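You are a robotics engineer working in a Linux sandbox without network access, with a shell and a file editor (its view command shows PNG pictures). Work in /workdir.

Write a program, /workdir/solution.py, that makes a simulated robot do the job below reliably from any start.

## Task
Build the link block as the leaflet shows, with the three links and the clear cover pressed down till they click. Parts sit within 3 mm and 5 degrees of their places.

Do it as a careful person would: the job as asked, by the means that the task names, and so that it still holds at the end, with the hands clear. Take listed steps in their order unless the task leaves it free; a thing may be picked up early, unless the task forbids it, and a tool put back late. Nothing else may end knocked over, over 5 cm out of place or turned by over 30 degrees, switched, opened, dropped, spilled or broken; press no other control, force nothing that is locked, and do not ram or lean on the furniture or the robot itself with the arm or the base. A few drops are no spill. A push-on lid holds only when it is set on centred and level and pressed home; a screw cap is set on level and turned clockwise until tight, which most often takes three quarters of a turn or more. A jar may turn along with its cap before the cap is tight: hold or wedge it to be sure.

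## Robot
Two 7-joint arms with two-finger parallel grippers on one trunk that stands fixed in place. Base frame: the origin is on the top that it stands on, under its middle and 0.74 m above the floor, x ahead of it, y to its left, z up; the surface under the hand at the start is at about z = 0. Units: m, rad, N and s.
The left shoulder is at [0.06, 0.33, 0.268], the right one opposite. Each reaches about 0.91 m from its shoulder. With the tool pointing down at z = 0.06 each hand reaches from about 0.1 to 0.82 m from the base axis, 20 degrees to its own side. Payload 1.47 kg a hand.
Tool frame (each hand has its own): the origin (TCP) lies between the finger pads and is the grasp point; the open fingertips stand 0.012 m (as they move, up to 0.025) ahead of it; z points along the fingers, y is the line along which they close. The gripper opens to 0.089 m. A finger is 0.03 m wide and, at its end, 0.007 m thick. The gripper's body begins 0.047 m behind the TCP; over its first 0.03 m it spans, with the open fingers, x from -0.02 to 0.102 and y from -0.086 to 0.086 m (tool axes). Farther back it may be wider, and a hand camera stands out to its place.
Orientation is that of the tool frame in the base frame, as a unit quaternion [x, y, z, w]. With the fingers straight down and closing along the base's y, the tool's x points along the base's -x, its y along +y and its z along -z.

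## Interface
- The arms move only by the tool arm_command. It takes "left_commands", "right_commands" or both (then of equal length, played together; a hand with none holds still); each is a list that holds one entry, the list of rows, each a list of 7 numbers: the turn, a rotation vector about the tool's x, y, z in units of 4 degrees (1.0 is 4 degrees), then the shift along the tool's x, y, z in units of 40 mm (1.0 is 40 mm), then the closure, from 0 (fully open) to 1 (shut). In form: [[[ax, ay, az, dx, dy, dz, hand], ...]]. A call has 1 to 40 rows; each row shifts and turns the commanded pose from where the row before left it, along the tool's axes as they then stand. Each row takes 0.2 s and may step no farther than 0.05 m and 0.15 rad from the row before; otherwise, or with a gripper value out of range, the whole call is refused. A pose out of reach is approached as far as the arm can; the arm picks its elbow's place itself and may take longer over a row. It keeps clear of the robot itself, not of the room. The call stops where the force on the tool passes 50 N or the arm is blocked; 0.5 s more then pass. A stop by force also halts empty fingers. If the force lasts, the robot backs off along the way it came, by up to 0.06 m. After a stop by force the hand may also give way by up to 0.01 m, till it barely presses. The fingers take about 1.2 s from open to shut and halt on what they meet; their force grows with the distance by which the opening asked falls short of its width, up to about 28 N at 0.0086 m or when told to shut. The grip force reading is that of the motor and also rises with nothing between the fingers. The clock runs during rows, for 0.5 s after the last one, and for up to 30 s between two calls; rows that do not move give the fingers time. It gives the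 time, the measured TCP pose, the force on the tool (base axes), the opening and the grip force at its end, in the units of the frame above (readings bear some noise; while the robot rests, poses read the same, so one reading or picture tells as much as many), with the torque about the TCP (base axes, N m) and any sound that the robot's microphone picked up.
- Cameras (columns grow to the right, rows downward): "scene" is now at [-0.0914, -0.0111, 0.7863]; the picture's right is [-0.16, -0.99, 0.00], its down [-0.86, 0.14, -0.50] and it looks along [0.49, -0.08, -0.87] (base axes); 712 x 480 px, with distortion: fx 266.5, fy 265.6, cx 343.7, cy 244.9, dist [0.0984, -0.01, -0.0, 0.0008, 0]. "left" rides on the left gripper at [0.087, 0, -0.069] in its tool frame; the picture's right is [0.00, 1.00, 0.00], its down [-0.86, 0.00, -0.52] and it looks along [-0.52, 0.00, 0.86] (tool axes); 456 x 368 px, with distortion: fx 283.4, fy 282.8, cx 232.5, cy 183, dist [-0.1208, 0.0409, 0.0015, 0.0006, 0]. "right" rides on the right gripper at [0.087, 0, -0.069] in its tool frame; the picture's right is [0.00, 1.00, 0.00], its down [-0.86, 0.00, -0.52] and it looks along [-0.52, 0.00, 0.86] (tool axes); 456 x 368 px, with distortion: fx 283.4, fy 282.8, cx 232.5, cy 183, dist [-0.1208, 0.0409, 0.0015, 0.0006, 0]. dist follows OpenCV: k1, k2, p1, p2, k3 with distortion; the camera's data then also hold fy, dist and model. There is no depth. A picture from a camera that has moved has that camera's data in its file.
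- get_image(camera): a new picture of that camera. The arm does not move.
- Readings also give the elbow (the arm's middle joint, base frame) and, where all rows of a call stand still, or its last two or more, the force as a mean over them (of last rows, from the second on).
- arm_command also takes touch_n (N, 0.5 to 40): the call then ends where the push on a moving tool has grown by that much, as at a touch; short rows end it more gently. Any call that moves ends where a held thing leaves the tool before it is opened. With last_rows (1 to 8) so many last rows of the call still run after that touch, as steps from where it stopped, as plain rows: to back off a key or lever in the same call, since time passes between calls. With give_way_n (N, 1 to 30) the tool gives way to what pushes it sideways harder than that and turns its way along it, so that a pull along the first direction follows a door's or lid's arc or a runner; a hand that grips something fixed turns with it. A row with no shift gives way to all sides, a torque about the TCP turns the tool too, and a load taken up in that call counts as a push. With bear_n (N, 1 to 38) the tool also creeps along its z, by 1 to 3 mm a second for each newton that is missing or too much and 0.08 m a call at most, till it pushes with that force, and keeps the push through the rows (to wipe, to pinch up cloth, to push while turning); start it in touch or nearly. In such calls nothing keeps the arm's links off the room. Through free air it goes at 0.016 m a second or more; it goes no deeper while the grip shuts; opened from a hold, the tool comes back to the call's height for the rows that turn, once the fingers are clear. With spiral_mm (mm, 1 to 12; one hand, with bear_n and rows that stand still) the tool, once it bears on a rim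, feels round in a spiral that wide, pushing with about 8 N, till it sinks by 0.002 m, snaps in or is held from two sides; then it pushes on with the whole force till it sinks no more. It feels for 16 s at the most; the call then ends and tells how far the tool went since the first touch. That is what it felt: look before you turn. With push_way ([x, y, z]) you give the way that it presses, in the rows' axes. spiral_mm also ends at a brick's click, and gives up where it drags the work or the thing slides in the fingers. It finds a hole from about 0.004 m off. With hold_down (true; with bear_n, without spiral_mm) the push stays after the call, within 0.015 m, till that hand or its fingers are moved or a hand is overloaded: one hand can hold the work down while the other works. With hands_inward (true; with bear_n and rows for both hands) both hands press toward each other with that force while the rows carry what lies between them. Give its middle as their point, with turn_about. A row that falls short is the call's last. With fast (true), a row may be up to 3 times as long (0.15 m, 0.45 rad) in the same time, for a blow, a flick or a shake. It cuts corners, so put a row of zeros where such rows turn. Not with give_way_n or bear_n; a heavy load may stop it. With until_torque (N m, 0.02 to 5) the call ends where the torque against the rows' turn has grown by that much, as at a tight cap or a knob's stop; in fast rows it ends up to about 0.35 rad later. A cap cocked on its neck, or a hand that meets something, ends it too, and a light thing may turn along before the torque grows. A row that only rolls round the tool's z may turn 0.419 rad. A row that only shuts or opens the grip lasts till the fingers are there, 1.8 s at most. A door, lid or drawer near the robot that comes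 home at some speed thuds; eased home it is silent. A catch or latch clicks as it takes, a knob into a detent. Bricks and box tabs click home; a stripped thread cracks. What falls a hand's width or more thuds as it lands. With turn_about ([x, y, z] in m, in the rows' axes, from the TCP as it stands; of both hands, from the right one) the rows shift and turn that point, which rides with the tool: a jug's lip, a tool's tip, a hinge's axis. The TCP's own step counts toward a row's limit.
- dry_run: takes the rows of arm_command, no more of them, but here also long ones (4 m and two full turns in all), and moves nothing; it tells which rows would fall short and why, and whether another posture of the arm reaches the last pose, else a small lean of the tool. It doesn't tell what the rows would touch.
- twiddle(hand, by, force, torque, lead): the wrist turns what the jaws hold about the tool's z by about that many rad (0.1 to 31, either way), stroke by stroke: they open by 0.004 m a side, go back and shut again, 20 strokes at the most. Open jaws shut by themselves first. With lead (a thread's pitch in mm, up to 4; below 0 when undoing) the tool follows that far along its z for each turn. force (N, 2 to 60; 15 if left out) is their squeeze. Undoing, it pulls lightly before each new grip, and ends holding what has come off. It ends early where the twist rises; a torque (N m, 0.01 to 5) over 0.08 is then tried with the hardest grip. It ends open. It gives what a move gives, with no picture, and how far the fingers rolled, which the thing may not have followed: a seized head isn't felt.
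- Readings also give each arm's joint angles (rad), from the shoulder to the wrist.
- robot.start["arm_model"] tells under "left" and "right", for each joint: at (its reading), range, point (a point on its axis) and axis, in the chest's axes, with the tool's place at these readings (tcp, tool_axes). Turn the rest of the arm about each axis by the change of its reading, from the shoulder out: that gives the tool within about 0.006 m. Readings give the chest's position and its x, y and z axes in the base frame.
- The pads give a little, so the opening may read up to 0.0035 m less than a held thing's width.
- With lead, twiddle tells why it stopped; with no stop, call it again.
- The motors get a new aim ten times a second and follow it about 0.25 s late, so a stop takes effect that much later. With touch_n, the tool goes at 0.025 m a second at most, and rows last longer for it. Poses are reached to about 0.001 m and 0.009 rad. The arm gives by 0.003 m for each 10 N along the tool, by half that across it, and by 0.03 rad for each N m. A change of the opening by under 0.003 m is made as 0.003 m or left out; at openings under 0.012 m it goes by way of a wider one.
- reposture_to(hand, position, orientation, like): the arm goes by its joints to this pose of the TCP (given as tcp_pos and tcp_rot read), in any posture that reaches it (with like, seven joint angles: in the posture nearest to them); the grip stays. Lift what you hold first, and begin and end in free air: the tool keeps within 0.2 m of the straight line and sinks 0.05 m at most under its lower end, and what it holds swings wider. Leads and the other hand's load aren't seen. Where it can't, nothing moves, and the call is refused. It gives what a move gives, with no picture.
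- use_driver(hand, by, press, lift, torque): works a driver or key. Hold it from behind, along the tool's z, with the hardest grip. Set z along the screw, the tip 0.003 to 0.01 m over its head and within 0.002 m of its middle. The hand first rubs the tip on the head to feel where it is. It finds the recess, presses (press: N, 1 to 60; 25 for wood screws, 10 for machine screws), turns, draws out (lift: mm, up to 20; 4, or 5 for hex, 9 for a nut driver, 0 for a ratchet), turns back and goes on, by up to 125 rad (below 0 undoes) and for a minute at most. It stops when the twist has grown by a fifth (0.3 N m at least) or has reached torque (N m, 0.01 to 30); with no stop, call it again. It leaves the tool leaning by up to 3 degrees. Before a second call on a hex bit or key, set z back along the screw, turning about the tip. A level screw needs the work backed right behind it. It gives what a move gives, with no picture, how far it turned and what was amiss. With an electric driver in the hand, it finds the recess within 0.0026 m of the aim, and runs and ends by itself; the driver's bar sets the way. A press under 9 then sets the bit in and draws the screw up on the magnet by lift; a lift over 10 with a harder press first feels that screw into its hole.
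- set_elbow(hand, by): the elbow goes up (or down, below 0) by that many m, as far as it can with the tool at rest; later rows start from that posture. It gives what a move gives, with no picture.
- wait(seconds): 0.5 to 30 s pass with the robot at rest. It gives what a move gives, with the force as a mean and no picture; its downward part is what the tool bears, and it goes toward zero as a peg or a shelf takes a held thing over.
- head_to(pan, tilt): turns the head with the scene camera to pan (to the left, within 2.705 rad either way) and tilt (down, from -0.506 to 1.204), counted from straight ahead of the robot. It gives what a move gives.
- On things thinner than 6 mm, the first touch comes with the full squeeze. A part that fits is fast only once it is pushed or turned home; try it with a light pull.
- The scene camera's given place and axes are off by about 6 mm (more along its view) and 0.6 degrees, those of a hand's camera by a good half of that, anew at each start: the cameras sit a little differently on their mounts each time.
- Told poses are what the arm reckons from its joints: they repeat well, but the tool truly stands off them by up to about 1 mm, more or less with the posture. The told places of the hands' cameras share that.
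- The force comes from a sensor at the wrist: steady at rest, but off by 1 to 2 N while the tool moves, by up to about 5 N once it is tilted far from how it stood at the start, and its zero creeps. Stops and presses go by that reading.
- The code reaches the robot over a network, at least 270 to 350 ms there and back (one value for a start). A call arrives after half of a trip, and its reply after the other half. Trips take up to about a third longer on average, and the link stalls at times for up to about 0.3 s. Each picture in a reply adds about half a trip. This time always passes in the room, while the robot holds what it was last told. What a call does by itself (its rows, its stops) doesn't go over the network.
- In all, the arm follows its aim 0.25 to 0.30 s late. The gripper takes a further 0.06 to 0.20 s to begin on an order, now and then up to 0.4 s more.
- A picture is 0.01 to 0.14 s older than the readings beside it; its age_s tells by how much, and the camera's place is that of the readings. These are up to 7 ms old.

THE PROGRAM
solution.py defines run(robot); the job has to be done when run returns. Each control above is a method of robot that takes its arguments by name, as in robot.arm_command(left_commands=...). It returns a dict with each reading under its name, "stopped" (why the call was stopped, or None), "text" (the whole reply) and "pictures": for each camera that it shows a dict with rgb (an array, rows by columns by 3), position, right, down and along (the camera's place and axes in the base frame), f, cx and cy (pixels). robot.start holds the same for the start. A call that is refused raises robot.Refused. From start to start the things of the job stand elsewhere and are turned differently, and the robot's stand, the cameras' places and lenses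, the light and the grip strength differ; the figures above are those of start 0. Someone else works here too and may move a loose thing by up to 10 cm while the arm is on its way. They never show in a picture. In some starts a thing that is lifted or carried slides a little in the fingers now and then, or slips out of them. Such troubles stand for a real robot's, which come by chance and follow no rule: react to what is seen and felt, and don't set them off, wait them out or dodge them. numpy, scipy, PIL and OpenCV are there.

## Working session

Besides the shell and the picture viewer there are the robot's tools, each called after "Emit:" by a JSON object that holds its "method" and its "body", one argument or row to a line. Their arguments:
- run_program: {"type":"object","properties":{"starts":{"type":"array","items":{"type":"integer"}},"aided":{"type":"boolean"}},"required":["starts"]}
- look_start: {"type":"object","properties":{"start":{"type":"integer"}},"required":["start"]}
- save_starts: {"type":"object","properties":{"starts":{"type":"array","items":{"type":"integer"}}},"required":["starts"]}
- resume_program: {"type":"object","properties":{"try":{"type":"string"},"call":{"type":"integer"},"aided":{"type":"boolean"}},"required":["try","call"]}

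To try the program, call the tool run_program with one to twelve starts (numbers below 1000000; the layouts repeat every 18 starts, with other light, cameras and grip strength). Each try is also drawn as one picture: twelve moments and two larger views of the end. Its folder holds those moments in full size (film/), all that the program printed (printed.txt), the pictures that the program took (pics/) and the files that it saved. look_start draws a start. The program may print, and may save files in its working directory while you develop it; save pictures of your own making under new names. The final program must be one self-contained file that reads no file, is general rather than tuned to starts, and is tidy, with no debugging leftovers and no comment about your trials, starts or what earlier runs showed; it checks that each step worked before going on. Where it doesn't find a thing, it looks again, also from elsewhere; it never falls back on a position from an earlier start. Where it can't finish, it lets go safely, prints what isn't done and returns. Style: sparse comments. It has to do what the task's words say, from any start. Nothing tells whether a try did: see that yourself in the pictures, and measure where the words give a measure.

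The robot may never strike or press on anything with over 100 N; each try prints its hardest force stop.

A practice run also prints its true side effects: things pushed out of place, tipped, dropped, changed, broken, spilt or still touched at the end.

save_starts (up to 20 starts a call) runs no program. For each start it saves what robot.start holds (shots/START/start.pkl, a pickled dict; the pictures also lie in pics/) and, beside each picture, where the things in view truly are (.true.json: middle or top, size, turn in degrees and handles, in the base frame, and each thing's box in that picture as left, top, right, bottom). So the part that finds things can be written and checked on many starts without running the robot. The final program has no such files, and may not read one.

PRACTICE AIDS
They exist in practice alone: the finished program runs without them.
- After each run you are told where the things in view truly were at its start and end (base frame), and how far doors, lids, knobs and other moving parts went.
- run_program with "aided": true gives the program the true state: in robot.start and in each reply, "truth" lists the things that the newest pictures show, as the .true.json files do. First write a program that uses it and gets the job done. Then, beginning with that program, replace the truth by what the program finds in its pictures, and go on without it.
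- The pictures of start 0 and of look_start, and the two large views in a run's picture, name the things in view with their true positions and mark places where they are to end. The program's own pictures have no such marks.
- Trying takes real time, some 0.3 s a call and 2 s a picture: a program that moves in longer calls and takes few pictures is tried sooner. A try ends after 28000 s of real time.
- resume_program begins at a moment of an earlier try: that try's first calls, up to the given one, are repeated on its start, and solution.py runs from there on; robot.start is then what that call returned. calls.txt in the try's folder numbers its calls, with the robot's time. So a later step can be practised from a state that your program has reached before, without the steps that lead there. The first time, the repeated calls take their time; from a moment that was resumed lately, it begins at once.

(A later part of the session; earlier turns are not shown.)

```bash
cd /workdir && sed -n 1,380p dev/p5_job.py
```

```text
# ---------------------------------------------------------------- grips

class Grip:
    """The tool's pose in a part's frame: the fingers come along way, close along across, and reach to the point."""

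    def __init__(self, point, way, across, width, lean, offset, cost):
        frame = shift(*np.array(point) * MM)
        frame[:3, :3] = np.array([np.cross(across, way), across, way]).T
        corner = 0.015 if lean < 0 else -0.015
        self.width, self.opening = width * MM, (width + 16) * MM
        self.pose = (frame @ shift(corner * (1 - abs(lean) / 45) + offset * MM) @ turn("y", lean)
                     @ shift(-corner, 0, -fingertip(self.width)))
        self.tag = f"{'TSB'[int(way[2]) + 1]}{width:.0f}{'+' if sum(across) > 0 else '-'}" + (f"/{lean}" if lean else "") + (f"o{offset}" if offset else "")  # DEV
        self.from_top = way[2] < 0 and abs(lean) < 40
        self.cost = cost + abs(lean) / 25 + abs(offset) / 12 + 4 * (not self.from_top)


def grips(points, way, across, width, leans=(0, -15, 15, -30, 30), offsets=(0,), cost=0.0):
    """Grips with the camera on either side; those from the side also come from the opposite one."""
    mirrors = [(1, 1, 1)] + [(-1, -1, 1)] * bool(points[0] or points[1] or not way[2])
    return [Grip(np.multiply(points, mirror), np.multiply(way, mirror), side * np.array(across), width, lean, offset, cost)
            for mirror in mirrors for side in (1, -1) for lean in leans for offset in offsets]


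X, Y, Z = np.eye(3)
GRIPS = {
    TERMINAL: (grips((0, 0, 34), -Z, Y, 16.4, (0, -15, 15), (0, -7, 7))
               + grips((0, 0, 37.5), -Z, X, 12, (0, -15, 15), (0, -7, 7), 0.5)
               + grips((0, 0, 28), -Z, Y, 16.4, (-30, 30, -38, 38), (0, -6, 6, -12, 12))
               + grips((0, 0, 28), -Z, X, 14.1, (-30, 30, -38, 38), (0, -6, 6, -12, 12), 0.5)
               + grips((5, 0, 9), X, Y, 14) + grips((0, 5, 9), Y, X, 14)
               + grips((0, 0, 18), Z, X, 14) + grips((0, 0, 18), Z, Y, 14)),
    LINK: (grips((0, 0, 20), -Z, X, 14) + grips((5, 0, 10), X, Y, 62)
           + grips((5, 0, 37), X, Y, 44, cost=1) + grips((0, 0, 14), Z, X, 3)),
    BARRIER: grips((0, 0, 64), -Z, X, 4) + grips((1, 0, 30), X, Y, 68),
    COVER: (grips((0, 0, 92), -Z, X, 27.2, (0,)) + grips((0, 0, 92), -Z, Y, 27.2, (0,))
            + grips((0, 0, 88), -Z, X, 27.2, (-45, 45, -55, 55)) + grips((0, 0, 88), -Z, Y, 27.2, (-45, 45, -55, 55))
            + grips((82, 0, 26), Z, X, 2.5, (-45, 45, -35, 35, -55, 55), cost=2))}

STEPS = ([(TERMINAL, flat(x * MM, y * MM, 0.012, 90)) for x, y in HOLES]
         + [(LINK, shift(x * MM, 0, 0.048)) for x in (-52, 0, 52)]
         + [(BARRIER, shift(x * MM, 0, 0.012)) for x in (-26, 26)] + [(COVER, shift(0, 0, 0.0085))])
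RIM = {TERMINAL: 0.016, LINK: 0.014, BARRIER: 0.016, COVER: 0.0195}
CLICKING = LINK, COVER
STATIONS = ((0.26, 0.05, 0.33, 0, -12), (0.28, 0.3, 0.33, 0, -12), (0.3, 0.42, 0.3, -90, -10),
            (0.32, 0.05, 0.33, 180, -10), (0.32, 0.3, 0.33, 180, -10))
STANDOFF = 0.06


def on_table(point):
    return 0.1 < point[0] < 0.55 and abs(point[1]) < 0.55


def cheapest(options, extra):
    """The (cost, item) that costs least once the slowly computed extra is added."""
    best = math.inf, None
    for cost, item in sorted(options, key=lambda option: option[0]):
        if cost >= best[0]:
            break
        best = min(best, (cost + extra(*item), item), key=lambda option: option[0])
    return best


def tightness(arm, poses, width, blocks):
    """A cost for how narrowly the hand passes along the poses; infinite if it does not."""
    if poses[0][2, 2] > -0.4:
        return math.inf
    spheres = carried([poses[0], *polyline(poses, step=0.015)], hand_spheres(width))
    if clearance(spheres, blocks).min() < 0.0005 or arm.trunk_room(spheres).min() < 0:
        return math.inf
    return max(0.0, 1.5 - clearance(spheres, blocks, -1.0).min() / 0.005)


def path_cost(arm, poses, width, blocks):
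    cost = tightness(arm, poses, width, blocks)
    return cost if cost == math.inf else cost + arm.effort(poses, blocks, width)


@functools.cache
def partners(kind, grip):
    """The grips from the top with which the other hand can take over a part so held."""
    hand = np.vstack([carried([grip.pose], hand_spheres(grip.width + room))[0] for room in (0, 0.012)])
    return [other for other in GRIPS[kind] if kind is not COVER and other.from_top and other.cost < 1
            and sphere_gap(carried([other.pose, backed(other.pose, 0.03)], hand_spheres(other.opening)), hand).min() > 0.004]


def meetings(giver, relative, place):
    """Poses of the giver's tool at the place, with costs, such that the other tool comes from its own side."""
    along = unit(Z - relative[:3, 2])
    up = -(Z + relative[:3, 2])
    up = unit(up if np.linalg.norm(up) > 0.1 else np.cross(Y, along))
    frame = np.eye(4)
    frame[:3, :3] = np.array([along, np.cross(up, along), up]).T
    return [(abs(yaw) / 60 + abs(roll) / 90, flat(*place, yaw - 90 * giver.side) @ turn("x", roll) @ inverse(frame))
            for yaw in (0, -30, 30, -60, 60) for roll in (0, -30, 30, -60, 60, -90, 90)]


def pinched(grip, part, tool, kind):
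    """The part's pose in the tool's frame once the pads have centred it and laid it flat between them."""
    error = inverse(grip.pose) @ inverse(part) @ tool
    twist = rotvec(error) * (1 if kind is COVER else Y)
    return inverse(grip.pose @ shift(*error[:3, 3] * (1, 0, 1)) @ spin(twist))


# ---------------------------------------------------------------- the job

class Job:
    def __init__(self, robot):
        self.arms = left, right = Arm(robot, "left"), Arm(robot, "right")
        left.other, right.other = right, left
        self.pillars = [Thing(PILLAR, shift(*arm.foot)) for arm in self.arms]
        self.furniture, self.loose, self.fitted, self.mirages = [], [], [], []
        self.base = None
        self.calibrated, self.stale = False, True
        self.surveys = 0
        self.failures = {}

    def things(self, but=None):
        fitted = [Thing(kind, self.base.pose @ seat) for kind, seat in self.fitted]
        things = [*self.pillars, *self.furniture, self.base, *fitted, *self.loose]
        return [thing for thing in things if thing and thing is not but]

    def blocks(self, but=None):
        if not self.base:
            return np.array([box((450, 800), (-450, 300), (0, 270)).planes, box((0, 800), 800, (0, 130)).planes])
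        return np.array([thing.block for thing in self.things(but) if thing.kind is not PILLAR])

    def holder(self):
        return next((arm for arm in self.arms if arm.held), None)

    # Getting about

    def visit(self, arm, poses):
        """Goes to the first of the poses that can be reached; tells whether there was one."""
        for pose in poses:
            try:
                arm.travel(pose, self.blocks())
                return True
            except NoWay:
                pass
        return False

    def park(self, arm):
        if np.linalg.norm(arm.pose[:3, 3] - arm.parking) > 0.03:
            yaws = heading(-arm.pose[:3, 0]), 0, arm.side * 90, 180
            self.visit(arm, [pointing_down(arm.parking, yaw) for yaw in yaws])

    def withdraw(self, arm):
        """Takes the hand straight up, or else straight back, until it and its load are clear of everything."""
        blocks = self.blocks()
        for way, distance in itertools.product((raised, backed), (0, 0.025, 0.05, 0.08, 0.12)):
            poses = line(arm.aim, way(arm.aim, distance))
            trace = arm.trace(arm.joints, poses)
            if trace is not None and arm.passable(trace[-1], blocks):
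                if distance:
                    arm.follow(poses)
                return

    def look_around(self, arm, point, height, first_yaw=0.0):
        """Up to three pictures from over the point, with the camera on different sides."""
        self.park(arm.other)
        views = []
        way = 90 if math.cos(math.radians(first_yaw + 90)) > 0 else -90
        outward = shift(*0.06 * unit(point[:2] - arm.foot))
        for index in range(4):
            pose = pointing_down((*point[:2], height), first_yaw + way * index) @ shift(-0.01 if index % 2 else 0.02)
            poses = pose, raised(pose, 0.05), outward @ pose, shift(-0.05, 0, 0.03) @ pose
            if len(views) < 3 and self.visit(arm, poses):
                views.append(arm.look())
        return views

    # Seeing

    def survey(self):
        """Looks over the whole table with both hands and finds everything that is not yet fitted."""
        views = []
        dx, dy, dyaw = ((0, 0, 0), (-0.02, 0.06, 35), (0.01, -0.06, -35))[self.surveys % 3]
        self.surveys += 1
        for arm in self.arms:
            self.park(arm.other)
            for x, y, z, yaw, lean in STATIONS:
                y += dy + 0.1 * (arm.side < 0 and y > 0.1)
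                if self.visit(arm, [pointing_down((x + dx, arm.side * y, z), arm.side * (yaw + dyaw), lean)]):
                    views.append(arm.look())
        if len(views) < 3:
            raise Trouble("the hands cannot get to look at the table")
        self.find_base(views)
        settled = [part.middle for part in self.loose if not part.doubtful]
        self.loose = []
        (wanted, seat), hunches = STEPS[len(self.fitted)], []
        for kind in RESTS:
            if self.missing(kind) > 0:
                known = [thing for thing in self.things() if thing.kind is not COVER]
                clear, faint = find(kind, views, known, self.missing(kind), [self.base.pose @ seat] * (kind is wanted))
                self.loose += sorted(clear, key=self.letdowns)[:self.missing(kind)]
                if kind is wanted:
                    hunches = sorted(faint, key=self.letdowns)[:2]
        for part in self.loose:
            moved = not any(np.linalg.norm(part.middle - middle) < 0.006 for middle in settled)
            part.doubtful = part.kind is COVER or bool(settled) and moved
        note('survey', [(t.kind.name[0] + '?' * t.doubtful, round(t.score, 2), (t.middle * 1000).round().tolist(), round(angle_between(t.pose[:3, 2], UP))) for t in self.loose])  # DEV
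        while self.missing(wanted) > 0 and hunches:
            self.loose.append(hunches.pop(0))
            self.examine(self.nearest(self.loose[-1]), self.loose[-1])
        self.stale = False

    def missing(self, kind):
        """How many parts of the kind are neither fitted, nor held, nor known to lie about."""
        known = self.loose + [arm.held for arm in self.arms if arm.held]
        return sum(other is kind for other, _ in STEPS[len(self.fitted):]) - sum(part.kind is kind for part in known)

    def letdowns(self, part):
        return sum(np.linalg.norm(part.middle - middle) < 0.03 for middle in self.mirages)

    def nearest(self, part):
        return min(self.arms, key=lambda arm: np.linalg.norm(part.middle[:2] - arm.foot))

    def examine(self, arm, part):
        """Finds from close by how the part lies; forgets it if it is not there."""
        height = part.middle[2] + 0.14
        views = part.views[arm] = self.look_around(arm, part.middle, height)
        if len(views) < 3:
            views = views + self.look_around(arm.other, part.middle, height)
        score, pose = identify(part, views, self.things(part)) if len(views) > 1 else (SURE[part.kind], part.pose)
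        note('  examined', part.kind.name, len(views), round(score, 2), pose is not None and (delta(part.pose, pose), (apply(pose, part.kind.middle) * 1000).round().tolist(), pose[2, :3].round(2).tolist()))  # DEV
        if score < SURE[part.kind]:
            self.loose.remove(part)
            self.mirages.append(part.middle)
            self.stale = True
        else:
            part.pose = pose

    def find_base(self, views):
        leaflet = find_large(LEAFLET, views, self.pillars, 1)
        boards = find_large(BOARD, views, self.pillars + leaflet, 2)
        starts = [pose for _, pose in guesses(BASE, views, self.pillars + leaflet, 4)]
        if not leaflet or not starts:
            raise Trouble("the leaflet or the base is not to be seen")
        self.furniture = leaflet + boards
        if not self.calibrated:
            self.base = Thing(BASE, starts[0])
            self.calibrate(views)
        last = self.base.pose
        starts = [pose if pose[:3, 0] @ last[:3, 0] > 0 else pose @ turn("z", 180) for pose in starts]
        self.base.pose = self.fit_base([last, *starts], views, self.pillars + leaflet)
        refine(boards, views, (5, 5, 0, 0, 0, 2), (6, 3, 2, 1.5), self.things())

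    def fit_base(self, starts, views, others):
        score, pose = best_fit(assembly(self.fitted), starts, views, (4, 4, 0, 0, 0, 2), others,
                               lambda *fit: support(*fit, both_ways=True))
        note('  base', delta(self.base.pose, pose), round(score, 2))  # DEV
        if score < 0.38:
            raise Trouble("the base does not show clearly")
        return pose

    def calibrate(self, views):
        """Finds from the base how each hand's camera sits on its mount, and which side bears the label."""
        close = []
        things = [self.base] + [thing for thing in self.furniture if thing.kind is BOARD]
        others = [thing for thing in self.things() if thing not in things]
        freedom = dict(spread=(10, 10, 0, 0, 0, 3), others=others, lens=(4, 4, 8, 0.5, 0.5, 0.5))
        for arm in self.arms[::-1]:
            arm.camera_fix = np.eye(4)
            own = [view for view in views if view.arm is arm]
            if len(own) < 2:
                raise Trouble(f"the {arm.name} hand cannot get to look at the table")
            refine(things, own, reaches=(10, 6, 3), **freedom)
            near = self.look_around(arm, self.base.middle, 0.13, heading(self.base.pose[:3, 1]))
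            refine(things, own + near, reaches=(6, 3, 2, 1.5), **freedom)
            note('calibrated', arm.name, fixstr(arm.camera_fix), len(near), near and support(self.base, near))  # DEV
            if len(near) < 2 or support(self.base, near) < 0.5:
                raise Trouble("the base does not show clearly")
            close += near
        contrast = label_contrast(self.base, close + views)
        note('label', contrast)  # DEV
        if contrast < 0:
            self.base.pose = self.base.pose @ turn("z", 180)
        self.calibrated = True

    def check_base(self, arm, view):
        """Measures the base anew from close by; its row of like parts is also tried one step on."""
        last = self.base.pose
        held = [Thing(arm.held.kind, arm.pose @ arm.held.pose)] if arm.held else []
        starts = around(last, 0.006) + [last @ shift(x) for x in (-0.052, 0.052)]
        pose = self.fit_base(starts, [view], self.pillars + self.loose + held)
        if gap(last, pose)[0] > 0.012:
            raise Trouble("the base is not where it was")
        self.base.pose = pose

    def check_part(self, part, views):
        spread = (3, 3, 2, 2, 2, 4) if len(views) > 2 else (3, 3, 0, 0, 0, 8)
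        score, pose = best_fit(part.kind, around(part.pose, 0.004), views, spread, self.things(part))
        note('  part', delta(part.pose, pose), round(score, 2))  # DEV
        if score < 0.9 * SURE[part.kind]:
            raise Trouble(f"the {part.kind.name} is not where it was")
        part.pose = pose

    def in_seat(self, part, seat):
        error = inverse(self.base.pose @ seat) @ part.pose
        return (np.linalg.norm(apply(error, part.kind.middle) - part.kind.middle) < 0.003
                and angle_between(error[:3, 2], UP) < 6 and abs(wrap(heading(error[:3, 0]), 180)) < 10)

    def on_base(self, point):
        return (abs(apply(inverse(self.base.pose), point)[:2]) < BASE.high[:2]).all()

    # Choosing

    def seat_way(self, arm, grip, kind, seat):
        """The cost of bringing a part so gripped to its seat, and the better way round to do it."""
        if not grip.from_top:
            return math.inf, None
        blocks, options = self.blocks(), []
        for angle in (0, 180):
            place = seat @ turn("z", angle)
            tool = self.base.pose @ place @ grip.pose
            path = [raised(tool, self.hover(place)), tool]
            twist = 0.002 * gap(arm.pose, tool)[1]
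            options.append((twist + tightness(arm, path, grip.width + 0.003, blocks), (path, place)))
        cost, choice = cheapest(options, lambda path, place: arm.effort(path, blocks, grip.width))
        return cost, choice and choice[1]

    def hover(self, seat):
        """How far over its seat a part hangs clear of all that is fitted."""
        tops = [place[2, 3] + kind.high[2] for kind, place in self.fitted]
        return max([0.05, *tops]) + SAG + 0.015 - seat[2, 3]

    def onward_cost(self, arm, grip, kind, seat):
        """What it takes to get a part so gripped toward the seat; with no seat, to set it down."""
        if seat is not None and grip.from_top:
            return min(4.0, self.seat_way(arm, grip, kind, seat)[0])
        if seat is not None and partners(kind, grip):
            return 0.0
        return 1.0 + self.resting_way(arm, Thing(kind, inverse(grip.pose)), grip)[0]

    def choose(self, parts, seat):
        """The cost and the (arm, part, grip) that serve best for the seat."""
        options = []
        for part in parts:
            blocks = self.blocks(part)
            for arm, grip in itertools.product(self.arms, GRIPS[part.kind]):
                tool = part.pose @ grip.pose
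                cost = (grip.cost + tightness(arm, [backed(tool, STANDOFF), tool], grip.opening, blocks)
                        + 2 * self.failures.get((arm, grip), 0) + 8 * max(0.0, -arm.side * tool[1, 3] - 0.03)
                        + 0.5 * np.linalg.norm(tool[:2, 3] - arm.foot))
                options.append((cost, (arm, part, grip)))
        onward_cost = functools.cache(lambda arm, grip, kind: self.onward_cost(arm, grip, kind, seat))

        def extra(arm, part, grip):
            tool = part.pose @ grip.pose
            cost = arm.effort([backed(tool, STANDOFF), tool, raised(tool, 0.045)], self.blocks(part), grip.opening)
            return cost if cost == math.inf else cost + onward_cost(arm, grip, part.kind)

        return cheapest(options, extra)

    def drag_way(self, part, seat):
        """The arm and the tool's path that draw the part, with the fingertips on it, to where it can be taken."""
        blocks, start = self.blocks(part), part.pose
        core = apply(start, (0, 0, 0.027) if part.kind is LINK else part.kind.middle)
        faces = part.block[part.block[:, 2] > 0.05]
        top = core + UP * (-(faces[:, :3] @ core + faces[:, 3]) / faces[:, 2]).min()
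        tools = [(abs(lean) / 25, pointing_down(top, yaw, lean) @ shift(-0.015 * np.sign(lean), 0, -fingertip(0)))
                 for yaw in range(0, 360, 45) for lean in (0, -20, 20, -35, 35)]
        options = []
        for distance, bearing in itertools.product((0.04, 0.07, 0.11), range(0, 360, 30)):
            way = distance * turn("z", bearing)[:3, 0]
            course = [raised(shift(*way * t) @ start, 0.004) for t in np.linspace(0, 1, 12)]
            rooms = clearance(carried(course, part.kind.filling), blocks, -1.0)
            if rooms.min() > max(-0.008, min(0.0, rooms[0]) - MM) and on_table(core + way):
                part.pose = shift(*way) @ start
                cost = self.choose([part], seat)[0] + 15 * distance
                part.pose = start
                options += [(cost + extra, (arm, [raised(tool, 0.03), tool, shift(*way) @ tool]))
                            for extra, tool in tools for arm in self.arms]
        return cheapest(options, lambda arm, path: path_cost(arm, path, 0.0, blocks))[1]

    def make_room(self, kind):
        """Moves away the nearest loose part that may be in the fingers' way."""
        wanted = [part for part in self.loose if part.kind is kind]
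```

```bash
cd /workdir && sed -n 381,730p dev/p5_job.py
```

```text
        rooms = [(clearance(carried([part.pose], kind.filling), np.array([other.block]), -1.0)[0], index)
                 for part in wanted for index, other in enumerate(self.loose) if other.kind is not kind]
        for room, index in sorted(rooms):
            other = self.loose[index]
            choice = self.choose([other], None)[1] if room < 0.05 else None
            if choice:
                return self.take(*choice)
        raise Trouble(f"no {kind.name} is seen that can be taken")

    # Handling

    def take(self, arm, part, grip):
        """Picks the part up, or first looks at it closely if it is in doubt."""
        if part.doubtful and arm not in part.views:
            return self.examine(arm, part)
        note('take', part.kind.name, arm.name, grip.tag, (part.middle * 1000).round())  # DEV
        self.park(arm.other)
        self.failures[arm, grip] = self.failures.get((arm, grip), 0) + 1
        tool = part.pose @ grip.pose
        arm.set_width(grip.opening)
        arm.travel(backed(tool, STANDOFF), self.blocks(), [tool, raised(tool, 0.045)])
        part.doubtful = True
        self.check_part(part, part.views.get(arm, []) + [arm.look()])
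        self.close_on(arm, part, grip)
        self.loose.remove(part)
        arm.move(raised(arm.aim, 0.045))
        self.withdraw(arm)
        arm.check_hold()
        self.failures[arm, grip] -= 1

    def drag(self, arm, path):
        above, tool, end = path
        note('drag', arm.name, tool[:3, 3] * 1000, end[:3, 3] * 1000, tool[:3, 2].round(2).tolist())  # DEV
        self.park(arm.other)
        arm.set_width(0.0)
        arm.travel(above, self.blocks(), [tool, end])
        self.stale = True
        if arm.feel(4, raised(tool, -0.005)):
            arm.send(line(arm.aim, end @ inverse(tool) @ arm.aim, 0.004), bear_n=4, push_way=(-arm.aim[2, :3]).tolist())
        arm.move(raised(arm.pose, 0.04))

    def close_on(self, arm, part, grip):
        tool = part.pose @ grip.pose
        arm.move(backed(tool, 0.035))
        if arm.feel(7, tool):
            arm.move(backed(arm.aim, 0.04))
            raise Trouble(f"a finger met something beside the {part.kind.name}")
        arm.set_width(0.0)
        note('  grip', 'w %.1f' % (arm.width * 1000), delta(tool, arm.pose, tool), arm.force)  # DEV
        if not -0.0018 < arm.width - grip.width < 0.0022:
            arm.set_width(grip.opening)
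            arm.move(backed(arm.aim, 0.04))
            raise Trouble(f"the fingers did not close right on the {part.kind.name}")
        arm.held, arm.grip, arm.misses = Thing(part.kind, pinched(grip, part.pose, arm.pose, part.kind)), grip, 0

    def let_go(self, arm, room):
        """Opens the fingers and returns the part that they held."""
        part = Thing(arm.held.kind, arm.pose @ arm.held.pose)
        arm.held = None
        arm.set_width(min(arm.grip.width + room, FULL_WIDTH))
        return part

    def hand_over(self, giver, seat):
        """Passes the part to the other hand, which takes it from its top; tells whether there was a way."""
        taker, kind = giver.other, giver.held.kind
        blocks, options = self.blocks(), []
        for grip in partners(kind, giver.grip):
            cost = grip.cost + self.seat_way(taker, grip, kind, seat)[0]
            for x, y, z in itertools.product((0.36, 0.3), (-0.15, 0, 0.15), (0.14, 0.2, 0.3)):
                place = 8 * (0.36 - x) + 2 * abs(y) + 6 * z + self.on_base((x, y, z))
                options += [(cost + place + extra, (grip, meeting))
                            for extra, meeting in meetings(giver, giver.held.pose @ grip.pose, (x, y, z))]

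        def effort(grip, meeting):
            tool = meeting @ giver.held.pose @ grip.pose
            hands = (giver, meeting, giver.width), (taker, tool, grip.opening)
            if min(clearance(carried([pose], hand_spheres(width)), blocks)[0] for _, pose, width in hands) < 0.03:
                return math.inf
            return sum(arm.effort([pose, backed(pose, STANDOFF)], blocks, width, False) for arm, pose, width in hands)

        for _ in range(6):
            cost, choice = cheapest(options, effort)
            if not choice:
                break
            options = [option for option in options if option[1] is not choice]
            grip, meeting = choice
            note('meeting', 'cost %.2f' % cost, 'grip', grip.tag, meeting[:3, 3] * 1000, meeting[:3, 2].round(2).tolist())  # DEV
            try:
                giver.travel(meeting, blocks, [backed(meeting, STANDOFF)])
                giver.check_hold()
                part = Thing(kind, giver.pose @ giver.held.pose)
                tool = part.pose @ grip.pose
                taker.set_width(grip.opening)
                taker.travel(backed(tool, STANDOFF), blocks, [tool])
            except NoWay:
                self.park(taker)
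                continue
            slid = [shift(*way * distance) @ part.pose for way in (-UP, giver.pose[:3, 2]) for distance in (0, 0.004, 0.008)]
            score, pose = best_fit(kind, slid[1:], [taker.look()], (1.5, 1.5, 1.5, 1, 1, 1), ())
            note('  offered', delta(part.pose, pose, tool), round(score, 2))  # DEV
            self.close_on(taker, Thing(kind, pose), grip)
            self.let_go(giver, 0.012)
            giver.move(backed(giver.aim, STANDOFF))
            return True
        return False

    def resting_way(self, arm, held, grip):
        """The cost of setting the part on a free spot, upright if it can be, and the tool's pose there."""
        kind, blocks = held.kind, self.blocks()
        spots = [(*board.pose[:2, 3], 0.018) for board in self.furniture if board.kind is BOARD and kind is COVER]
        spots += [(x, y, 0.0) for x in np.arange(0.22, 0.46, 0.055) for y in np.arange(-0.35, 0.41, 0.05)]
        tilts = [turn("x", 0), turn("x", 90), turn("x", -90)] if kind is COVER else [
            turn("x", 0), turn("y", 90), turn("y", -90), turn("x", 90), turn("x", -90), turn("x", 180)]
        for rank, tilt in enumerate(tilts):
            rest = resting(kind, tilt)
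            if (rest @ inverse(held.pose))[2, 2] > -0.5:
                continue
            options = []
            for spot, yaw in itertools.product(spots, range(0, 360, 45)):
                pose = flat(*spot, yaw) @ rest
                room = clearance(carried([raised(pose, 0.016)], kind.filling), blocks, -1.0)[0]
                if room > 0.0135:
                    tool = pose @ inverse(held.pose)
                    cost = (3 * abs(spot[1] - 0.6 * arm.foot[1]) + 3 * abs(spot[0] - 0.32)
                            + (not spot[2] if kind is COVER else 30 * max(0.0, 0.05 - room)))
                    options.append((cost, ([raised(tool, 0.04), tool, backed(tool, STANDOFF)],)))
            cost, choice = cheapest(options, lambda path: path_cost(arm, path, grip.opening, blocks))
            if choice:
                return cost + 3 * bool(rank), choice[0][1]
        return math.inf, None

    def check_swing(self, arm):
        """Measures how far the cover has swung about its knob between the fingers."""
        knob = apply(arm.held.pose, KNOB.middle)
        starts = [turned(arm.pose, knob, turn("y", angle)) @ arm.held.pose for angle in range(-48, 49, 4)]
        score, pose = best_fit(COVER, starts, [arm.look()], (1, 1, 1, 1.5, 1.5, 1.5), (), support)
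        note('  swing', delta(arm.pose @ arm.held.pose, pose, arm.pose), round(score, 2))  # DEV
        if score > 0.4:
            arm.held.pose = inverse(arm.pose) @ pose

    def set_down(self, arm):
        self.park(arm.other)
        swings = arm.held.kind is COVER and arm.grip.width > 0.02
        for _ in range(1 + swings):
            if swings:
                self.check_swing(arm)
            tool = self.resting_way(arm, arm.held, arm.grip)[1]
            if tool is None:
                raise Trouble(f"there is no free spot for the {arm.held.kind.name}")
            note('set down', arm.name, tool[:3, 3] * 1000, tool[:3, 2].round(2).tolist())  # DEV
            arm.travel(raised(tool, 0.04), self.blocks(), [tool, backed(tool, STANDOFF)])
            arm.check_hold()
        self.failures[arm, arm.grip] = self.failures.get((arm, arm.grip), 0) + 0.5
        arm.feel(5, raised(tool, -0.006))
        arm.check_hold()
        note('  touch %.1f' % (1000 * (arm.pose[2, 3] - tool[2, 3])))  # DEV
        part = self.let_go(arm, 0.016)
        part.pose = tool @ inverse(arm.pose) @ part.pose
        self.loose.append(part)
        arm.move(backed(arm.aim, STANDOFF))

    def clicked(self):
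        return any("snap" in arm.heard for arm in self.arms)

    def insert(self, arm, seat):
        """Brings the held part to its seat, presses it home and lets go; tells whether it went in."""
        kind = arm.held.kind
        rim, hover, push = RIM[kind], self.hover(seat), 22 if kind in CLICKING else 14

        def height():
            return (arm.pose @ arm.held.pose)[2, 3] - seat[2, 3]

        def tool(over):
            return raised(self.base.pose @ seat @ inverse(arm.held.pose), over)

        def on_rim():
            return height() > rim - 0.005 and not self.clicked()

        arm.misses += 1
        self.park(arm.other)
        arm.travel(tool(hover), self.blocks(), [tool(0)])
        arm.check_hold()
        self.check_base(arm, arm.look())
        arm.move(tool(hover - 0.004))
        if not arm.feel(6, tool(rim + 0.006)):
            note('  above', delta(tool(rim + 0.006), arm.pose))  # DEV
            arm.feel(10, tool(rim + 0.003), tool(-0.004))
        arm.check_hold()
        note('  touch %.1f' % (1000 * height()), delta(tool(0), arm.pose), arm.force)  # DEV
        if height() < rim + 0.012 and (kind in CLICKING or height() > 0.002):
            arm.press(push)
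            note('  press %.1f' % (1000 * height()), arm.force, arm.heard)  # DEV
            if on_rim():
                arm.press(10, 1, spiral_mm=4)
                note('  spiral %.1f' % (1000 * height()), delta(tool(0), arm.pose))  # DEV
                arm.press(push)
                note('  press %.1f' % (1000 * height()), arm.force, arm.heard)  # DEV
        if on_rim():
            arm.move(raised(arm.pose, hover - height()))
            return False
        self.let_go(arm, 0.016 if kind is COVER else 0.008)
        above = raised(arm.pose, 0.05)
        arm.move(above, above @ shift(y=0.025))
        return True

    def check_seated(self, arm, kind, seat):
        """Tells whether the part shows in its seat; if not, it counts as loose and gets a closer look."""
        view = arm.look()
        self.check_base(arm, view)
        starts = [raised(self.base.pose @ seat, height) for height in (0, 0.005, 0.01)]
        score, pose = best_fit(kind, starts, [view], (0.3, 0.3, 2, 0, 0, 4 * (kind is TERMINAL)), self.things())
        note('  seated', delta(starts[0], pose, self.base.pose), round(score, 2))  # DEV
        if score > SURE[kind] and self.in_seat(Thing(kind, pose), seat):
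            return True
        self.loose.append(Thing(kind, starts[0]))
        self.examine(arm, self.loose[-1])
        return False

    def press_home(self, arm, kind, seat):
        """Presses on the part's top with the fingertips until it clicks."""
        self.check_base(arm, arm.look())
        part = Thing(kind, self.base.pose @ seat)
        tools = [part.pose @ grip.pose for grip in grips((0, 0, kind.high[2] / MM), -Z, X, 0, (0,))]
        tool = min(tools, key=lambda pose: gap(arm.pose, pose)[1])
        arm.set_width(0.0)
        arm.travel(raised(tool, 0.02), np.array([*self.blocks(), part.block]), [tool])
        if arm.feel(8, raised(tool, -0.006)):
            note('  fingertips', delta(tool, arm.pose))  # DEV
            for newtons in (26, 36):
                if not self.clicked():
                    arm.press(newtons, 8)
                    note('  press', delta(tool, arm.pose), arm.force, arm.heard)  # DEV
        arm.move(raised(arm.pose, 0.05))
        if not self.clicked():
            raise Trouble(f"the {kind.name} did not click")

    def fetch(self, kind, seat):
        """Takes the next step toward holding a part of the kind; any that lies on the base comes first."""
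        wanted = [part for part in self.loose if part.kind is kind]
        for parts in ([part for part in self.loose if self.on_base(part.middle)], wanted):
            goal = seat if all(part.kind is kind for part in parts) else None
            choice = self.choose(parts, goal)[1]
            if choice:
                return self.take(*choice)
            for part in parts:
                if not part.views:
                    return self.examine(self.nearest(part), part)
                way = self.drag_way(part, goal)
                if way:
                    return self.drag(*way)
        return self.make_room(kind)

    def advance(self, kind, seat):
        """Takes the next step toward filling the seat; tells whether it is filled."""
        arm = self.holder()
        if not arm:
            for part in self.loose:
                if part.kind is kind and kind not in CLICKING and self.in_seat(part, seat):
                    self.loose.remove(part)
                    return True
            self.fetch(kind, seat)
            return False
        wanted = arm.held.kind is kind and arm.misses < 2
        place = self.seat_way(arm, arm.grip, kind, seat)[1] if wanted else None
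        if place is None:
            if not (wanted and self.hand_over(arm, seat)):
                self.set_down(arm)
            return False
        if not self.insert(arm, place):
            return False
        if kind not in CLICKING:
            return self.check_seated(arm, kind, seat)
        if not self.clicked():
            self.press_home(arm, kind, seat)
        return True

    def recover(self):
        for arm in self.arms:
            arm.aim = arm.pose
            with contextlib.suppress(Trouble):
                if arm.held:
                    arm.set_width(0.0)
                    arm.check_hold()
            with contextlib.suppress(Trouble):
                self.withdraw(arm)
        for arm in self.arms:
            with contextlib.suppress(Trouble):
                self.park(arm)

    def fit(self, kind, seat):
        """Gets one part of a kind into the seat, whatever state things are in."""
        troubles = 0
        for arm in self.arms:
            arm.heard = ""
        for _ in range(50):
            try:
                if self.stale:
                    self.survey()
                if self.advance(kind, seat):
                    return True
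            except Trouble as trouble:
                print(f"{kind.name}: {trouble}")
                note('TROUBLE', trouble)  # DEV
                self.recover()
                if kind in CLICKING and self.clicked() and not self.holder():
                    return True
                troubles += 1
                self.stale |= troubles % 3 == 0 or not isinstance(trouble, NoWay)
                if troubles > 9:
                    break
        return False

    def put_away(self, arm):
        """Leaves what the hand still holds on a free spot, or else on whatever is under it."""
        with contextlib.suppress(Trouble):
            self.set_down(arm)
        if arm.held:
            arm.feel(5, raised(arm.pose, -arm.pose[2, 3]))
            self.let_go(arm, 0.016)
            arm.move(backed(arm.aim, STANDOFF))

    def run(self):
        for arm in self.arms:
            with contextlib.suppress(Trouble):
                arm.move(raised(arm.aim, max(0.01, 0.33 - arm.aim[2, 3])))
        for kind, seat in STEPS:
            if not self.fit(kind, seat):
                break
            self.fitted.append((kind, seat))
        for arm in self.arms:
            with contextlib.suppress(Trouble):
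                if arm.held:
                    self.put_away(arm)
                self.park(arm)
        missing = [kind.name for kind, _ in STEPS[len(self.fitted):]]
        print("Not fitted: " + ", ".join(missing) if missing else "The link block is built.")


def run(robot):
    robot = Logged(robot)  # DEV
    Job(robot).run()
```

```bash
cd /workdir && cat dev/rp.py dev/t2.sh dev/build.sh dev/ed.py; cat dev/t_b.py; sed -n 1,200p dev/fake.py
```

```text
# replay helper: calls(run) -> list of (n,name,kw,reply); view(run,n)
import os,sys,pickle,glob,time
sys.path.insert(0,'/workdir/dev')
from mont import mont
exec(compile(open('/workdir/solution.py').read(),'/workdir/solution.py','exec'))
def note(*a): print(*a)
def calls(run):
    f=open(glob.glob(f'/workdir/runs/{run}*/replies.pkl')[0],'rb'); out=[]
    while True:
        try: out.append(pickle.load(f))
        except (EOFError,pickle.UnpicklingError): return out
class R0:
    def __init__(s,start): s.start=start
class Replay:
    def __init__(s,run):
        s.C=calls(run); s.dir=glob.glob(f'/workdir/runs/{run}*/')[0]; s.fix={}
        for l in open(s.dir+'notes.txt'):
            if 'calibrated' in l:
                t=[float(x) for x in l.split('[')[1].split(']')[0].split()]; r=eval('['+l.split('[')[2].split(']')[0]+']')
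                s.fix[l.split()[2]]=shift(*np.array(t)*MM)@spin(np.radians(r))
        s.A={h:Arm(R0(s.C[0][2]),h) for h in('left','right')}; s.A['left'].other,s.A['right'].other=s.A['right'],s.A['left']
        for h,a in s.A.items(): a.camera_fix=s.fix.get(h,np.eye(4))
    def at(s,n):
        r=next(c[2] for c in s.C[n::-1] if isinstance(c[2],dict) and 'left_tcp_pos' in c[2])
        for a in s.A.values(): a.read(r)
    def view(s,n):
        s.at(n); h=s.C[n][1]['camera']; p=s.C[n][2]['pictures'][h]; v=View(p,s.A[h]); v.raw=p['rgb']; return v
def draw(v,things,z=2,crop=None):
    im=cv2.resize(v.raw[...,::-1],None,fx=z,fy=z,interpolation=cv2.INTER_CUBIC)
    for t in things:
        p,r,o,s=v.edges(t,bodies_near(t,things),2)
        if not len(p): continue
        h=(s*np.exp(-.5*(o/.8)**2)).max(1)
        for (x,y),g in zip(v.project(p),h):
            cv2.circle(im,(int((x+.5)*z*8-4),int((y+.5)*z*8-4)),7,(255,255,0) if g>.4 else (255,0,255),-1,cv2.LINE_AA,3)
    if crop is not None:
        x0,x1,y0,y1=crop; im=im[y0*z:y1*z,x0*z:x1*z]
    return im[::-1,::-1].copy()
if __name__=='__main__':
    R=Replay(sys.argv[1]); ims=[]
    crop=eval(sys.argv[5]) if len(sys.argv)>5 else None
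    for n in eval(sys.argv[2]):
        if n>=len(R.C) or R.C[n][0]!='get_image': continue
        im=draw(R.view(n),[],2,crop); cv2.putText(im,f"{n} {R.C[n][1]['camera']}",(3,24),0,0.9,(0,255,255),2); ims.append(im)
    mont(ims,'/workdir/tmp/v.png',int(sys.argv[3]),float(sys.argv[4])/2)
export OMP_NUM_THREADS=1; f=$1; shift; python $f 0 "$@" > /tmp/o0 2>&1 & python $f 1 "$@" > /tmp/o1 2>&1; wait; cat /tmp/o0 /tmp/o1
# usage: sh dev/build.sh [final]
cd /workdir/dev
if [ "$1" = final ]; then cat p1_geom.py p2_vision.py p3_find.py p4_arm.py p5_job.py | grep -v '# DEV' > ../solution.py
else cat p1_geom.py p0_dev.py p2_vision.py p3_find.py p4_arm.py p5_job.py > ../solution.py; fi
python -m py_compile ../solution.py && wc -l ../solution.py
def edit(path, pairs):
    path='/workdir/dev/'+path; s=open(path).read()
    for a,b in pairs:
        assert s.count(a)==1,(path,a,s.count(a))
        s=s.replace(a,b)
    open(path,'w').write(s)
exec(open('/workdir/dev/fake.py').read().split("if __name__")[0])
def job(n):
    f=Fake(n); j=FakeJob(Logged(f)); j.fake=f; j.T=things_of(n); j.used=[]
    j.base=[t for t in j.T if t.kind is BASE][0]; j.furniture=[t for t in j.T if t.kind in(BOARD,LEAFLET)]; j.loose=[t for t in j.T if t.kind in RESTS]
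    return j
def why(j,arm,part,lim=-8):
    blocks=j.blocks(part)
    for i,g in enumerate(GRIPS[part.kind]):
        tool=part.pose@g.pose; path=[backed(tool,STANDOFF),tool]
        if tool[2,2]>-0.4: continue
        sp=carried([path[0],*polyline(path,step=0.015)],hand_spheres(g.opening))
        c,t=clearance(sp,blocks).min()*1000,arm.trunk_room(sp).min()*1000
        P=arm.postures(tool)
        if c>lim and t>lim: print(arm.name[0],g.tag,tool[:3,2].round(2).tolist(),'cam',round(heading(tool[:3,0])),'clear %.1f trunk %.1f'%(c,t),'effort %.2f'%arm.effort(path+[raised(tool,.045)],blocks,g.opening),len(P),P[:1].round(1).tolist())
if __name__=='__main__':
    j=job(2); j.loose=[t for t in j.loose if t.kind is COVER]; j.fitted=STEPS[:-1]
    print(j.loose[0].pose.round(2).tolist())
    for a in j.arms: why(j,a,j.loose[0])
import os,sys,json,glob,time,pickle
os.makedirs('/workdir/tmp/fake',exist_ok=True); os.chdir('/workdir/tmp/fake')
exec(compile(open('/workdir/solution.py').read(),'/workdir/solution.py','exec'))
KINDS={'link block base':BASE,'black parts board':BOARD,'large fork terminal':TERMINAL,'copper link':LINK,'blue barrier':BARRIER,'clear cover':COVER,'link block leaflet':LEAFLET}
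def layout(s):
    if os.path.exists('/workdir/dev/layouts.pkl'): return pickle.load(open('/workdir/dev/layouts.pkl','rb'))[s]
def make():
    out={}
    for s in range(18):
        T=[]
        for f in sorted(glob.glob(f'/workdir/shots/{s}/pics/*.true.json')):
            j=json.load(open(f)); T+=j if isinstance(j,list) else j.get('things',j)
        for f in glob.glob('/workdir/runs/007*/data.pkl')+glob.glob('/workdir/runs/013*/data.pkl'):
            if int(f.split('start')[1].split('/')[0])%18==s: T+=pickle.load(open(f,'rb'))['truth']
        U=[]
        for t in T:
            if 'centre' in t and not any(t['name']==u['name'] and np.linalg.norm(np.subtract(t['centre'],u['centre']))<0.005 for u in U): U.append(t)
        out[s]=U
    pickle.dump(out,open('/workdir/dev/layouts.pkl','wb'))
def things_of(s,rng=None):
    out=[]
    for t in layout(s):
        if t['name'] not in KINDS: continue
        k=KINDS[t['name']]; tilt=t.get('tilt',0); yaw=t['yaw']
        if rng is not None and k in (TERMINAL,) : yaw=rng.uniform(0,360)
        R=np.eye(4) if tilt<10 else turn('y',tilt) if k is LINK else turn('x',tilt)
        out.append(Thing(k,flat(*t['centre'],yaw)@R@shift(*-k.middle)))
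    return out
class Fake:
    class Refused(Exception): pass
    def __init__(s,n):
        s.start=pickle.load(open(f'/workdir/shots/{n}/start.pkl','rb')); s.t=0; s.grip=0
        s.A={h:Arm(s,h) for h in('left','right')}; s.swings=0; s.bad=[]
        for a in s.A.values(): a.pose=a.aim=a.chain(a.joints)[0][0]
        s.start.update(s.reply())
    def reply(s):
        r=dict(stopped=None,text='',time_s=s.t)
        for h,a in s.A.items():
            P=a.chain(a.joints)[0][0]
            r.update({h+'_tcp_pos':P[:3,3].tolist(),h+'_tcp_rot':Rotation.from_matrix(P[:3,:3]).as_quat().tolist(),h+'_joint angles':a.joints.tolist(),h+'_gripper_width':a.width,h+'_ft_force':[0,0,0],h+'_ft_torque':[0,0,0]})
        return r
    def arm_command(s,left_commands=None,right_commands=None,**kw):
        a=s.A['left' if left_commands else 'right']
        for row in (left_commands or right_commands)[0]:
            assert np.linalg.norm(row[3:6])*0.04<=0.05 and np.radians(np.linalg.norm(row[:3])*4)<=0.15
            a.aim=a.aim@shift(*np.array(row[3:6])*0.04)@spin(np.radians(np.array(row[:3])*4))
            j,ok=a.solve(a.aim,a.joints,8); a.joints=j[0]
            if not ok[0] or a.slack(a.joints)<0: s.bad.append((_STATE['n'],a.name,a.joints.round(2).tolist()))
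            a.width=s.grip if row[6]==1 else FULL_WIDTH*(1-row[6]); s.t+=0.2
        s.t+=0.9
        r=s.reply()
        if 'bear_n' in kw: r['heard']='snap'
        if 'touch_n' in kw and getattr(s,'touch',0): r['stopped']='touch'
        return r
    def reposture_to(s,hand,position,orientation,like):
        a=s.A[hand]; a.aim=shift(*position); a.aim[:3,:3]=Rotation.from_quat(orientation).as_matrix()
        s.t+=2+abs(a.joints-like).max(); a.joints=a.solve(a.aim,like,8)[0][0]; s.swings+=1
        return s.reply()
class FakeJob(Job):
    def survey(s):
        s.stale=False
        if s.base: return
        s.calibrated=True
        s.base=[t for t in s.T if t.kind is BASE][0]; s.furniture=[t for t in s.T if t.kind in(BOARD,LEAFLET)]; s.loose=[t for t in s.T if t.kind in RESTS]
        for t in s.loose: t.doubtful=t.kind is COVER
        for arm in s.arms[::-1]:
            s.park(arm.other); n=len(s.look_around(arm,s.base.middle,0.13,heading(s.base.pose[:3,1])))
            if n<3: print('   few base views',arm.name,n)
    def check_part(s,*a): pass
    check_base=check_swing=check_part
    def check_seated(s,*a): return True
    def drag(s,arm,path):
        p=min(s.loose,key=lambda t:np.linalg.norm(t.middle[:2]-path[1][:2,3])); s.used.append('drag'); s.fake.grip=0; s.fake.touch=True
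        Job.drag(s,arm,path); s.fake.touch=False; p.pose=path[2]@inverse(path[1])@p.pose
    def close_on(s,arm,part,grip):
        s.fake.grip=grip.width; s.used.append(f'{part.kind.name[0]}{arm.name[0].upper()}:{grip.tag}'); Job.close_on(s,arm,part,grip)
    def fit(s,kind,seat):
        if not any(t.kind is kind for t in s.loose) and s.base: s.used.append('-'); return True
        return Job.fit(s,kind,seat)
import builtins
def print(*a,**k):
    if 'file' in k or not str(a[0]).startswith(('The link','Not fitted')): builtins.print(*a,**k)
Arm.look=lambda s:1
def refine(*a,**k): pass
def support(*a,**k): return (1,1)
def identify(part,*a): return 2,part.pose
def quality(*a,**k): return 1
def best_fit(kind,starts,*a): return 1,starts[2]
def go(n,seed=None):
    global _NOTES
    _NOTES=open(f'notes{n}.txt','w'); _STATE['n']=0
    f=Fake(n); j=FakeJob(Logged(f)); j.fake=f; j.T=things_of(n,None if seed is None else np.random.default_rng(seed+n)); j.used=[]
    t=time.time(); j.run()
    print(n,'cpu %.0f sim %.0f swings %d'%(time.time()-t,f.t,f.swings),'OK' if len(j.fitted)==12 else 'FAILED',' '.join(u for u in j.used if not re.match(r'[tlb].:T',u))[:150],f.bad[:2],flush=True)
if __name__=='__main__':
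    if not os.path.exists('/workdir/dev/layouts.pkl'): make()
    ns=eval(sys.argv[2]) if len(sys.argv)>2 else range(18)
    for n in list(ns)[int(sys.argv[1])::2]: go(n,int(sys.argv[3]) if len(sys.argv)>3 else None)
```

```bash
cd /workdir && cat dev/t_find.py; head -30 runs/015_start58/notes.txt | cut -c1-400
```

```text
exec(open('/workdir/dev/off.py').read())
part=int(sys.argv[1]); res={}
for f in FILES[part::2]:
    V,arms,th=fixed(f)
    vs=[v for v in V if v.tag=='survey']
    pil=[Thing(PILLAR,shift(*a.foot)) for a in arms.values()]
    known=pil+[t for t in th if t.kind in (BASE,BOARD,LEAFLET)]
    print(f[-16:-9],end=' '); res[f]=[]
    for kind,n in ((TERMINAL,6),(LINK,3),(BARRIER,2),(COVER,1)):
        if kind.name[0] not in sys.argv[2]: continue
        t0=time.time(); g=find(kind,vs,TABLE,known,n+1); o=[]
        for t in g:
            tt=min((u for u in th if u.kind is kind),key=lambda u:np.linalg.norm(t.middle-u.middle))
            dt=angle_between(t.pose[:3,2],UP)-tt.tilt
            o.append('%.2f:%.0f'%(t.score,1000*np.linalg.norm(tt.middle-t.middle))+('' if abs(dt)<3 else '*%.0f'%dt))
        print('  ',kind.name[0],'%.0fs'%(time.time()-t0),' '.join(o),end='')
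        res[f]+=[(t.kind.name,t.pose) for t in g[:n]]
    print()
pickle.dump(res,open(f'/workdir/tmp/found{part}.pkl','wb'))
24/61 large [('leaflet', 0.74), ('board', 0.84), ('board', 0.73)]
30/72 calibrated right [ 1.2  2.3 -9.9] [0.04, 0.35, 0.21] 3 0.8
37/96 calibrated left [-0.2  1.4  4.8] [0.09, 0.25, -0.27] 3 0.8
37/96 label -2.05
37/96   base (-0.5 -0.5 0.0|0.0 0.0 -0.3) 0.69
37/96 survey [('t', 1.6, [262.0, 300.0, 29.0], 0), ('t', 1.56, [443.0, 327.0, 25.0], 0), ('t', 1.55, [262.0, 375.0, 29.0], 0), ('t', 1.55, [340.0, 161.0, 25.0], 0), ('t', 1.53, [219.0, 272.0, 25.0], 0), ('t', 1.48, [217.0, 234.0, 25.0], 0), ('l', 1.54, [270.0, 480.0, 7.0], 90), ('l', 1.53, [409.0, 457.0, 7.0], 90), ('l', 1.28, [386.0, 224.0, 22.0], 0), ('b', 1.6, [314.0, -335.0, 41.0], 0), ('b', 1
37/96 choose terminal left cost 0.16 grip T16+ [340. 161.  25.]
40/128   part (0.3 0.4 0.0|0.0 0.0 1.7) 1.62
43/134   grip w 16.3 (0.7 -0.4 0.2|0.0 0.0 0.1) [0.  0.3 0.4]
46/138   base (0.3 0.9 0.0|0.0 0.0 0.2) 0.76
48/142   above (-0.3 -0.0 0.0|-0.1 -0.0 0.0)
49/145   touch -0.3 (0.3 -0.6 -0.3|0.3 0.1 0.1) [ 0.  -0.4  1. ]
52/147   base (0.3 -0.3 0.0|0.0 0.0 -0.1) 0.75
52/147   seated (-0.1 0.0 -0.4|0.0 0.0 0.1) 1.41
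52/147 choose terminal left cost 0.19 grip T16- [443. 327.  25.]
55/156   part (0.3 -0.0 0.0|0.0 0.0 0.4) 1.54
58/162   grip w 16.3 (0.3 -1.1 0.4|0.1 0.2 0.1) [0.2 0.3 0.2]
61/166   base (-0.3 -0.1 0.0|0.0 0.0 0.1) 0.65
63/171   above (0.4 -0.4 -0.5|0.1 -0.2 0.1)
64/174   touch -0.1 (-0.3 0.1 -0.1|-0.4 -0.1 0.1) [-1.3  0.4  0.8]
67/177   base (0.0 -0.1 0.0|0.0 0.0 -0.1) 0.68
67/177   seated (0.1 -0.0 -0.8|0.0 0.0 -0.3) 1.38
67/177 choose terminal left cost 0.73 grip T16+/15 [262. 375.  29.]
70/185   part (0.7 0.2 0.0|0.0 0.0 -1.3) 1.68
73/191   grip w 15.9 (0.2 0.3 -0.8|-0.1 -0.1 0.3) [-0.1 -0.2  0.1]
76/199   base (0.1 -0.1 0.0|0.0 0.0 0.0) 0.78
78/204   above (-0.5 0.2 -0.2|-0.0 0.1 0.0)
79/206   touch -0.4 (0.4 -0.1 -0.4|0.1 0.1 0.0) [-3.2  2.1  6.8]
83/210   base (-0.0 0.3 0.0|0.0 0.0 -0.0) 0.77
83/210   seated (-0.2 -0.1 1.6|0.0 0.0 -0.8) 1.61
```

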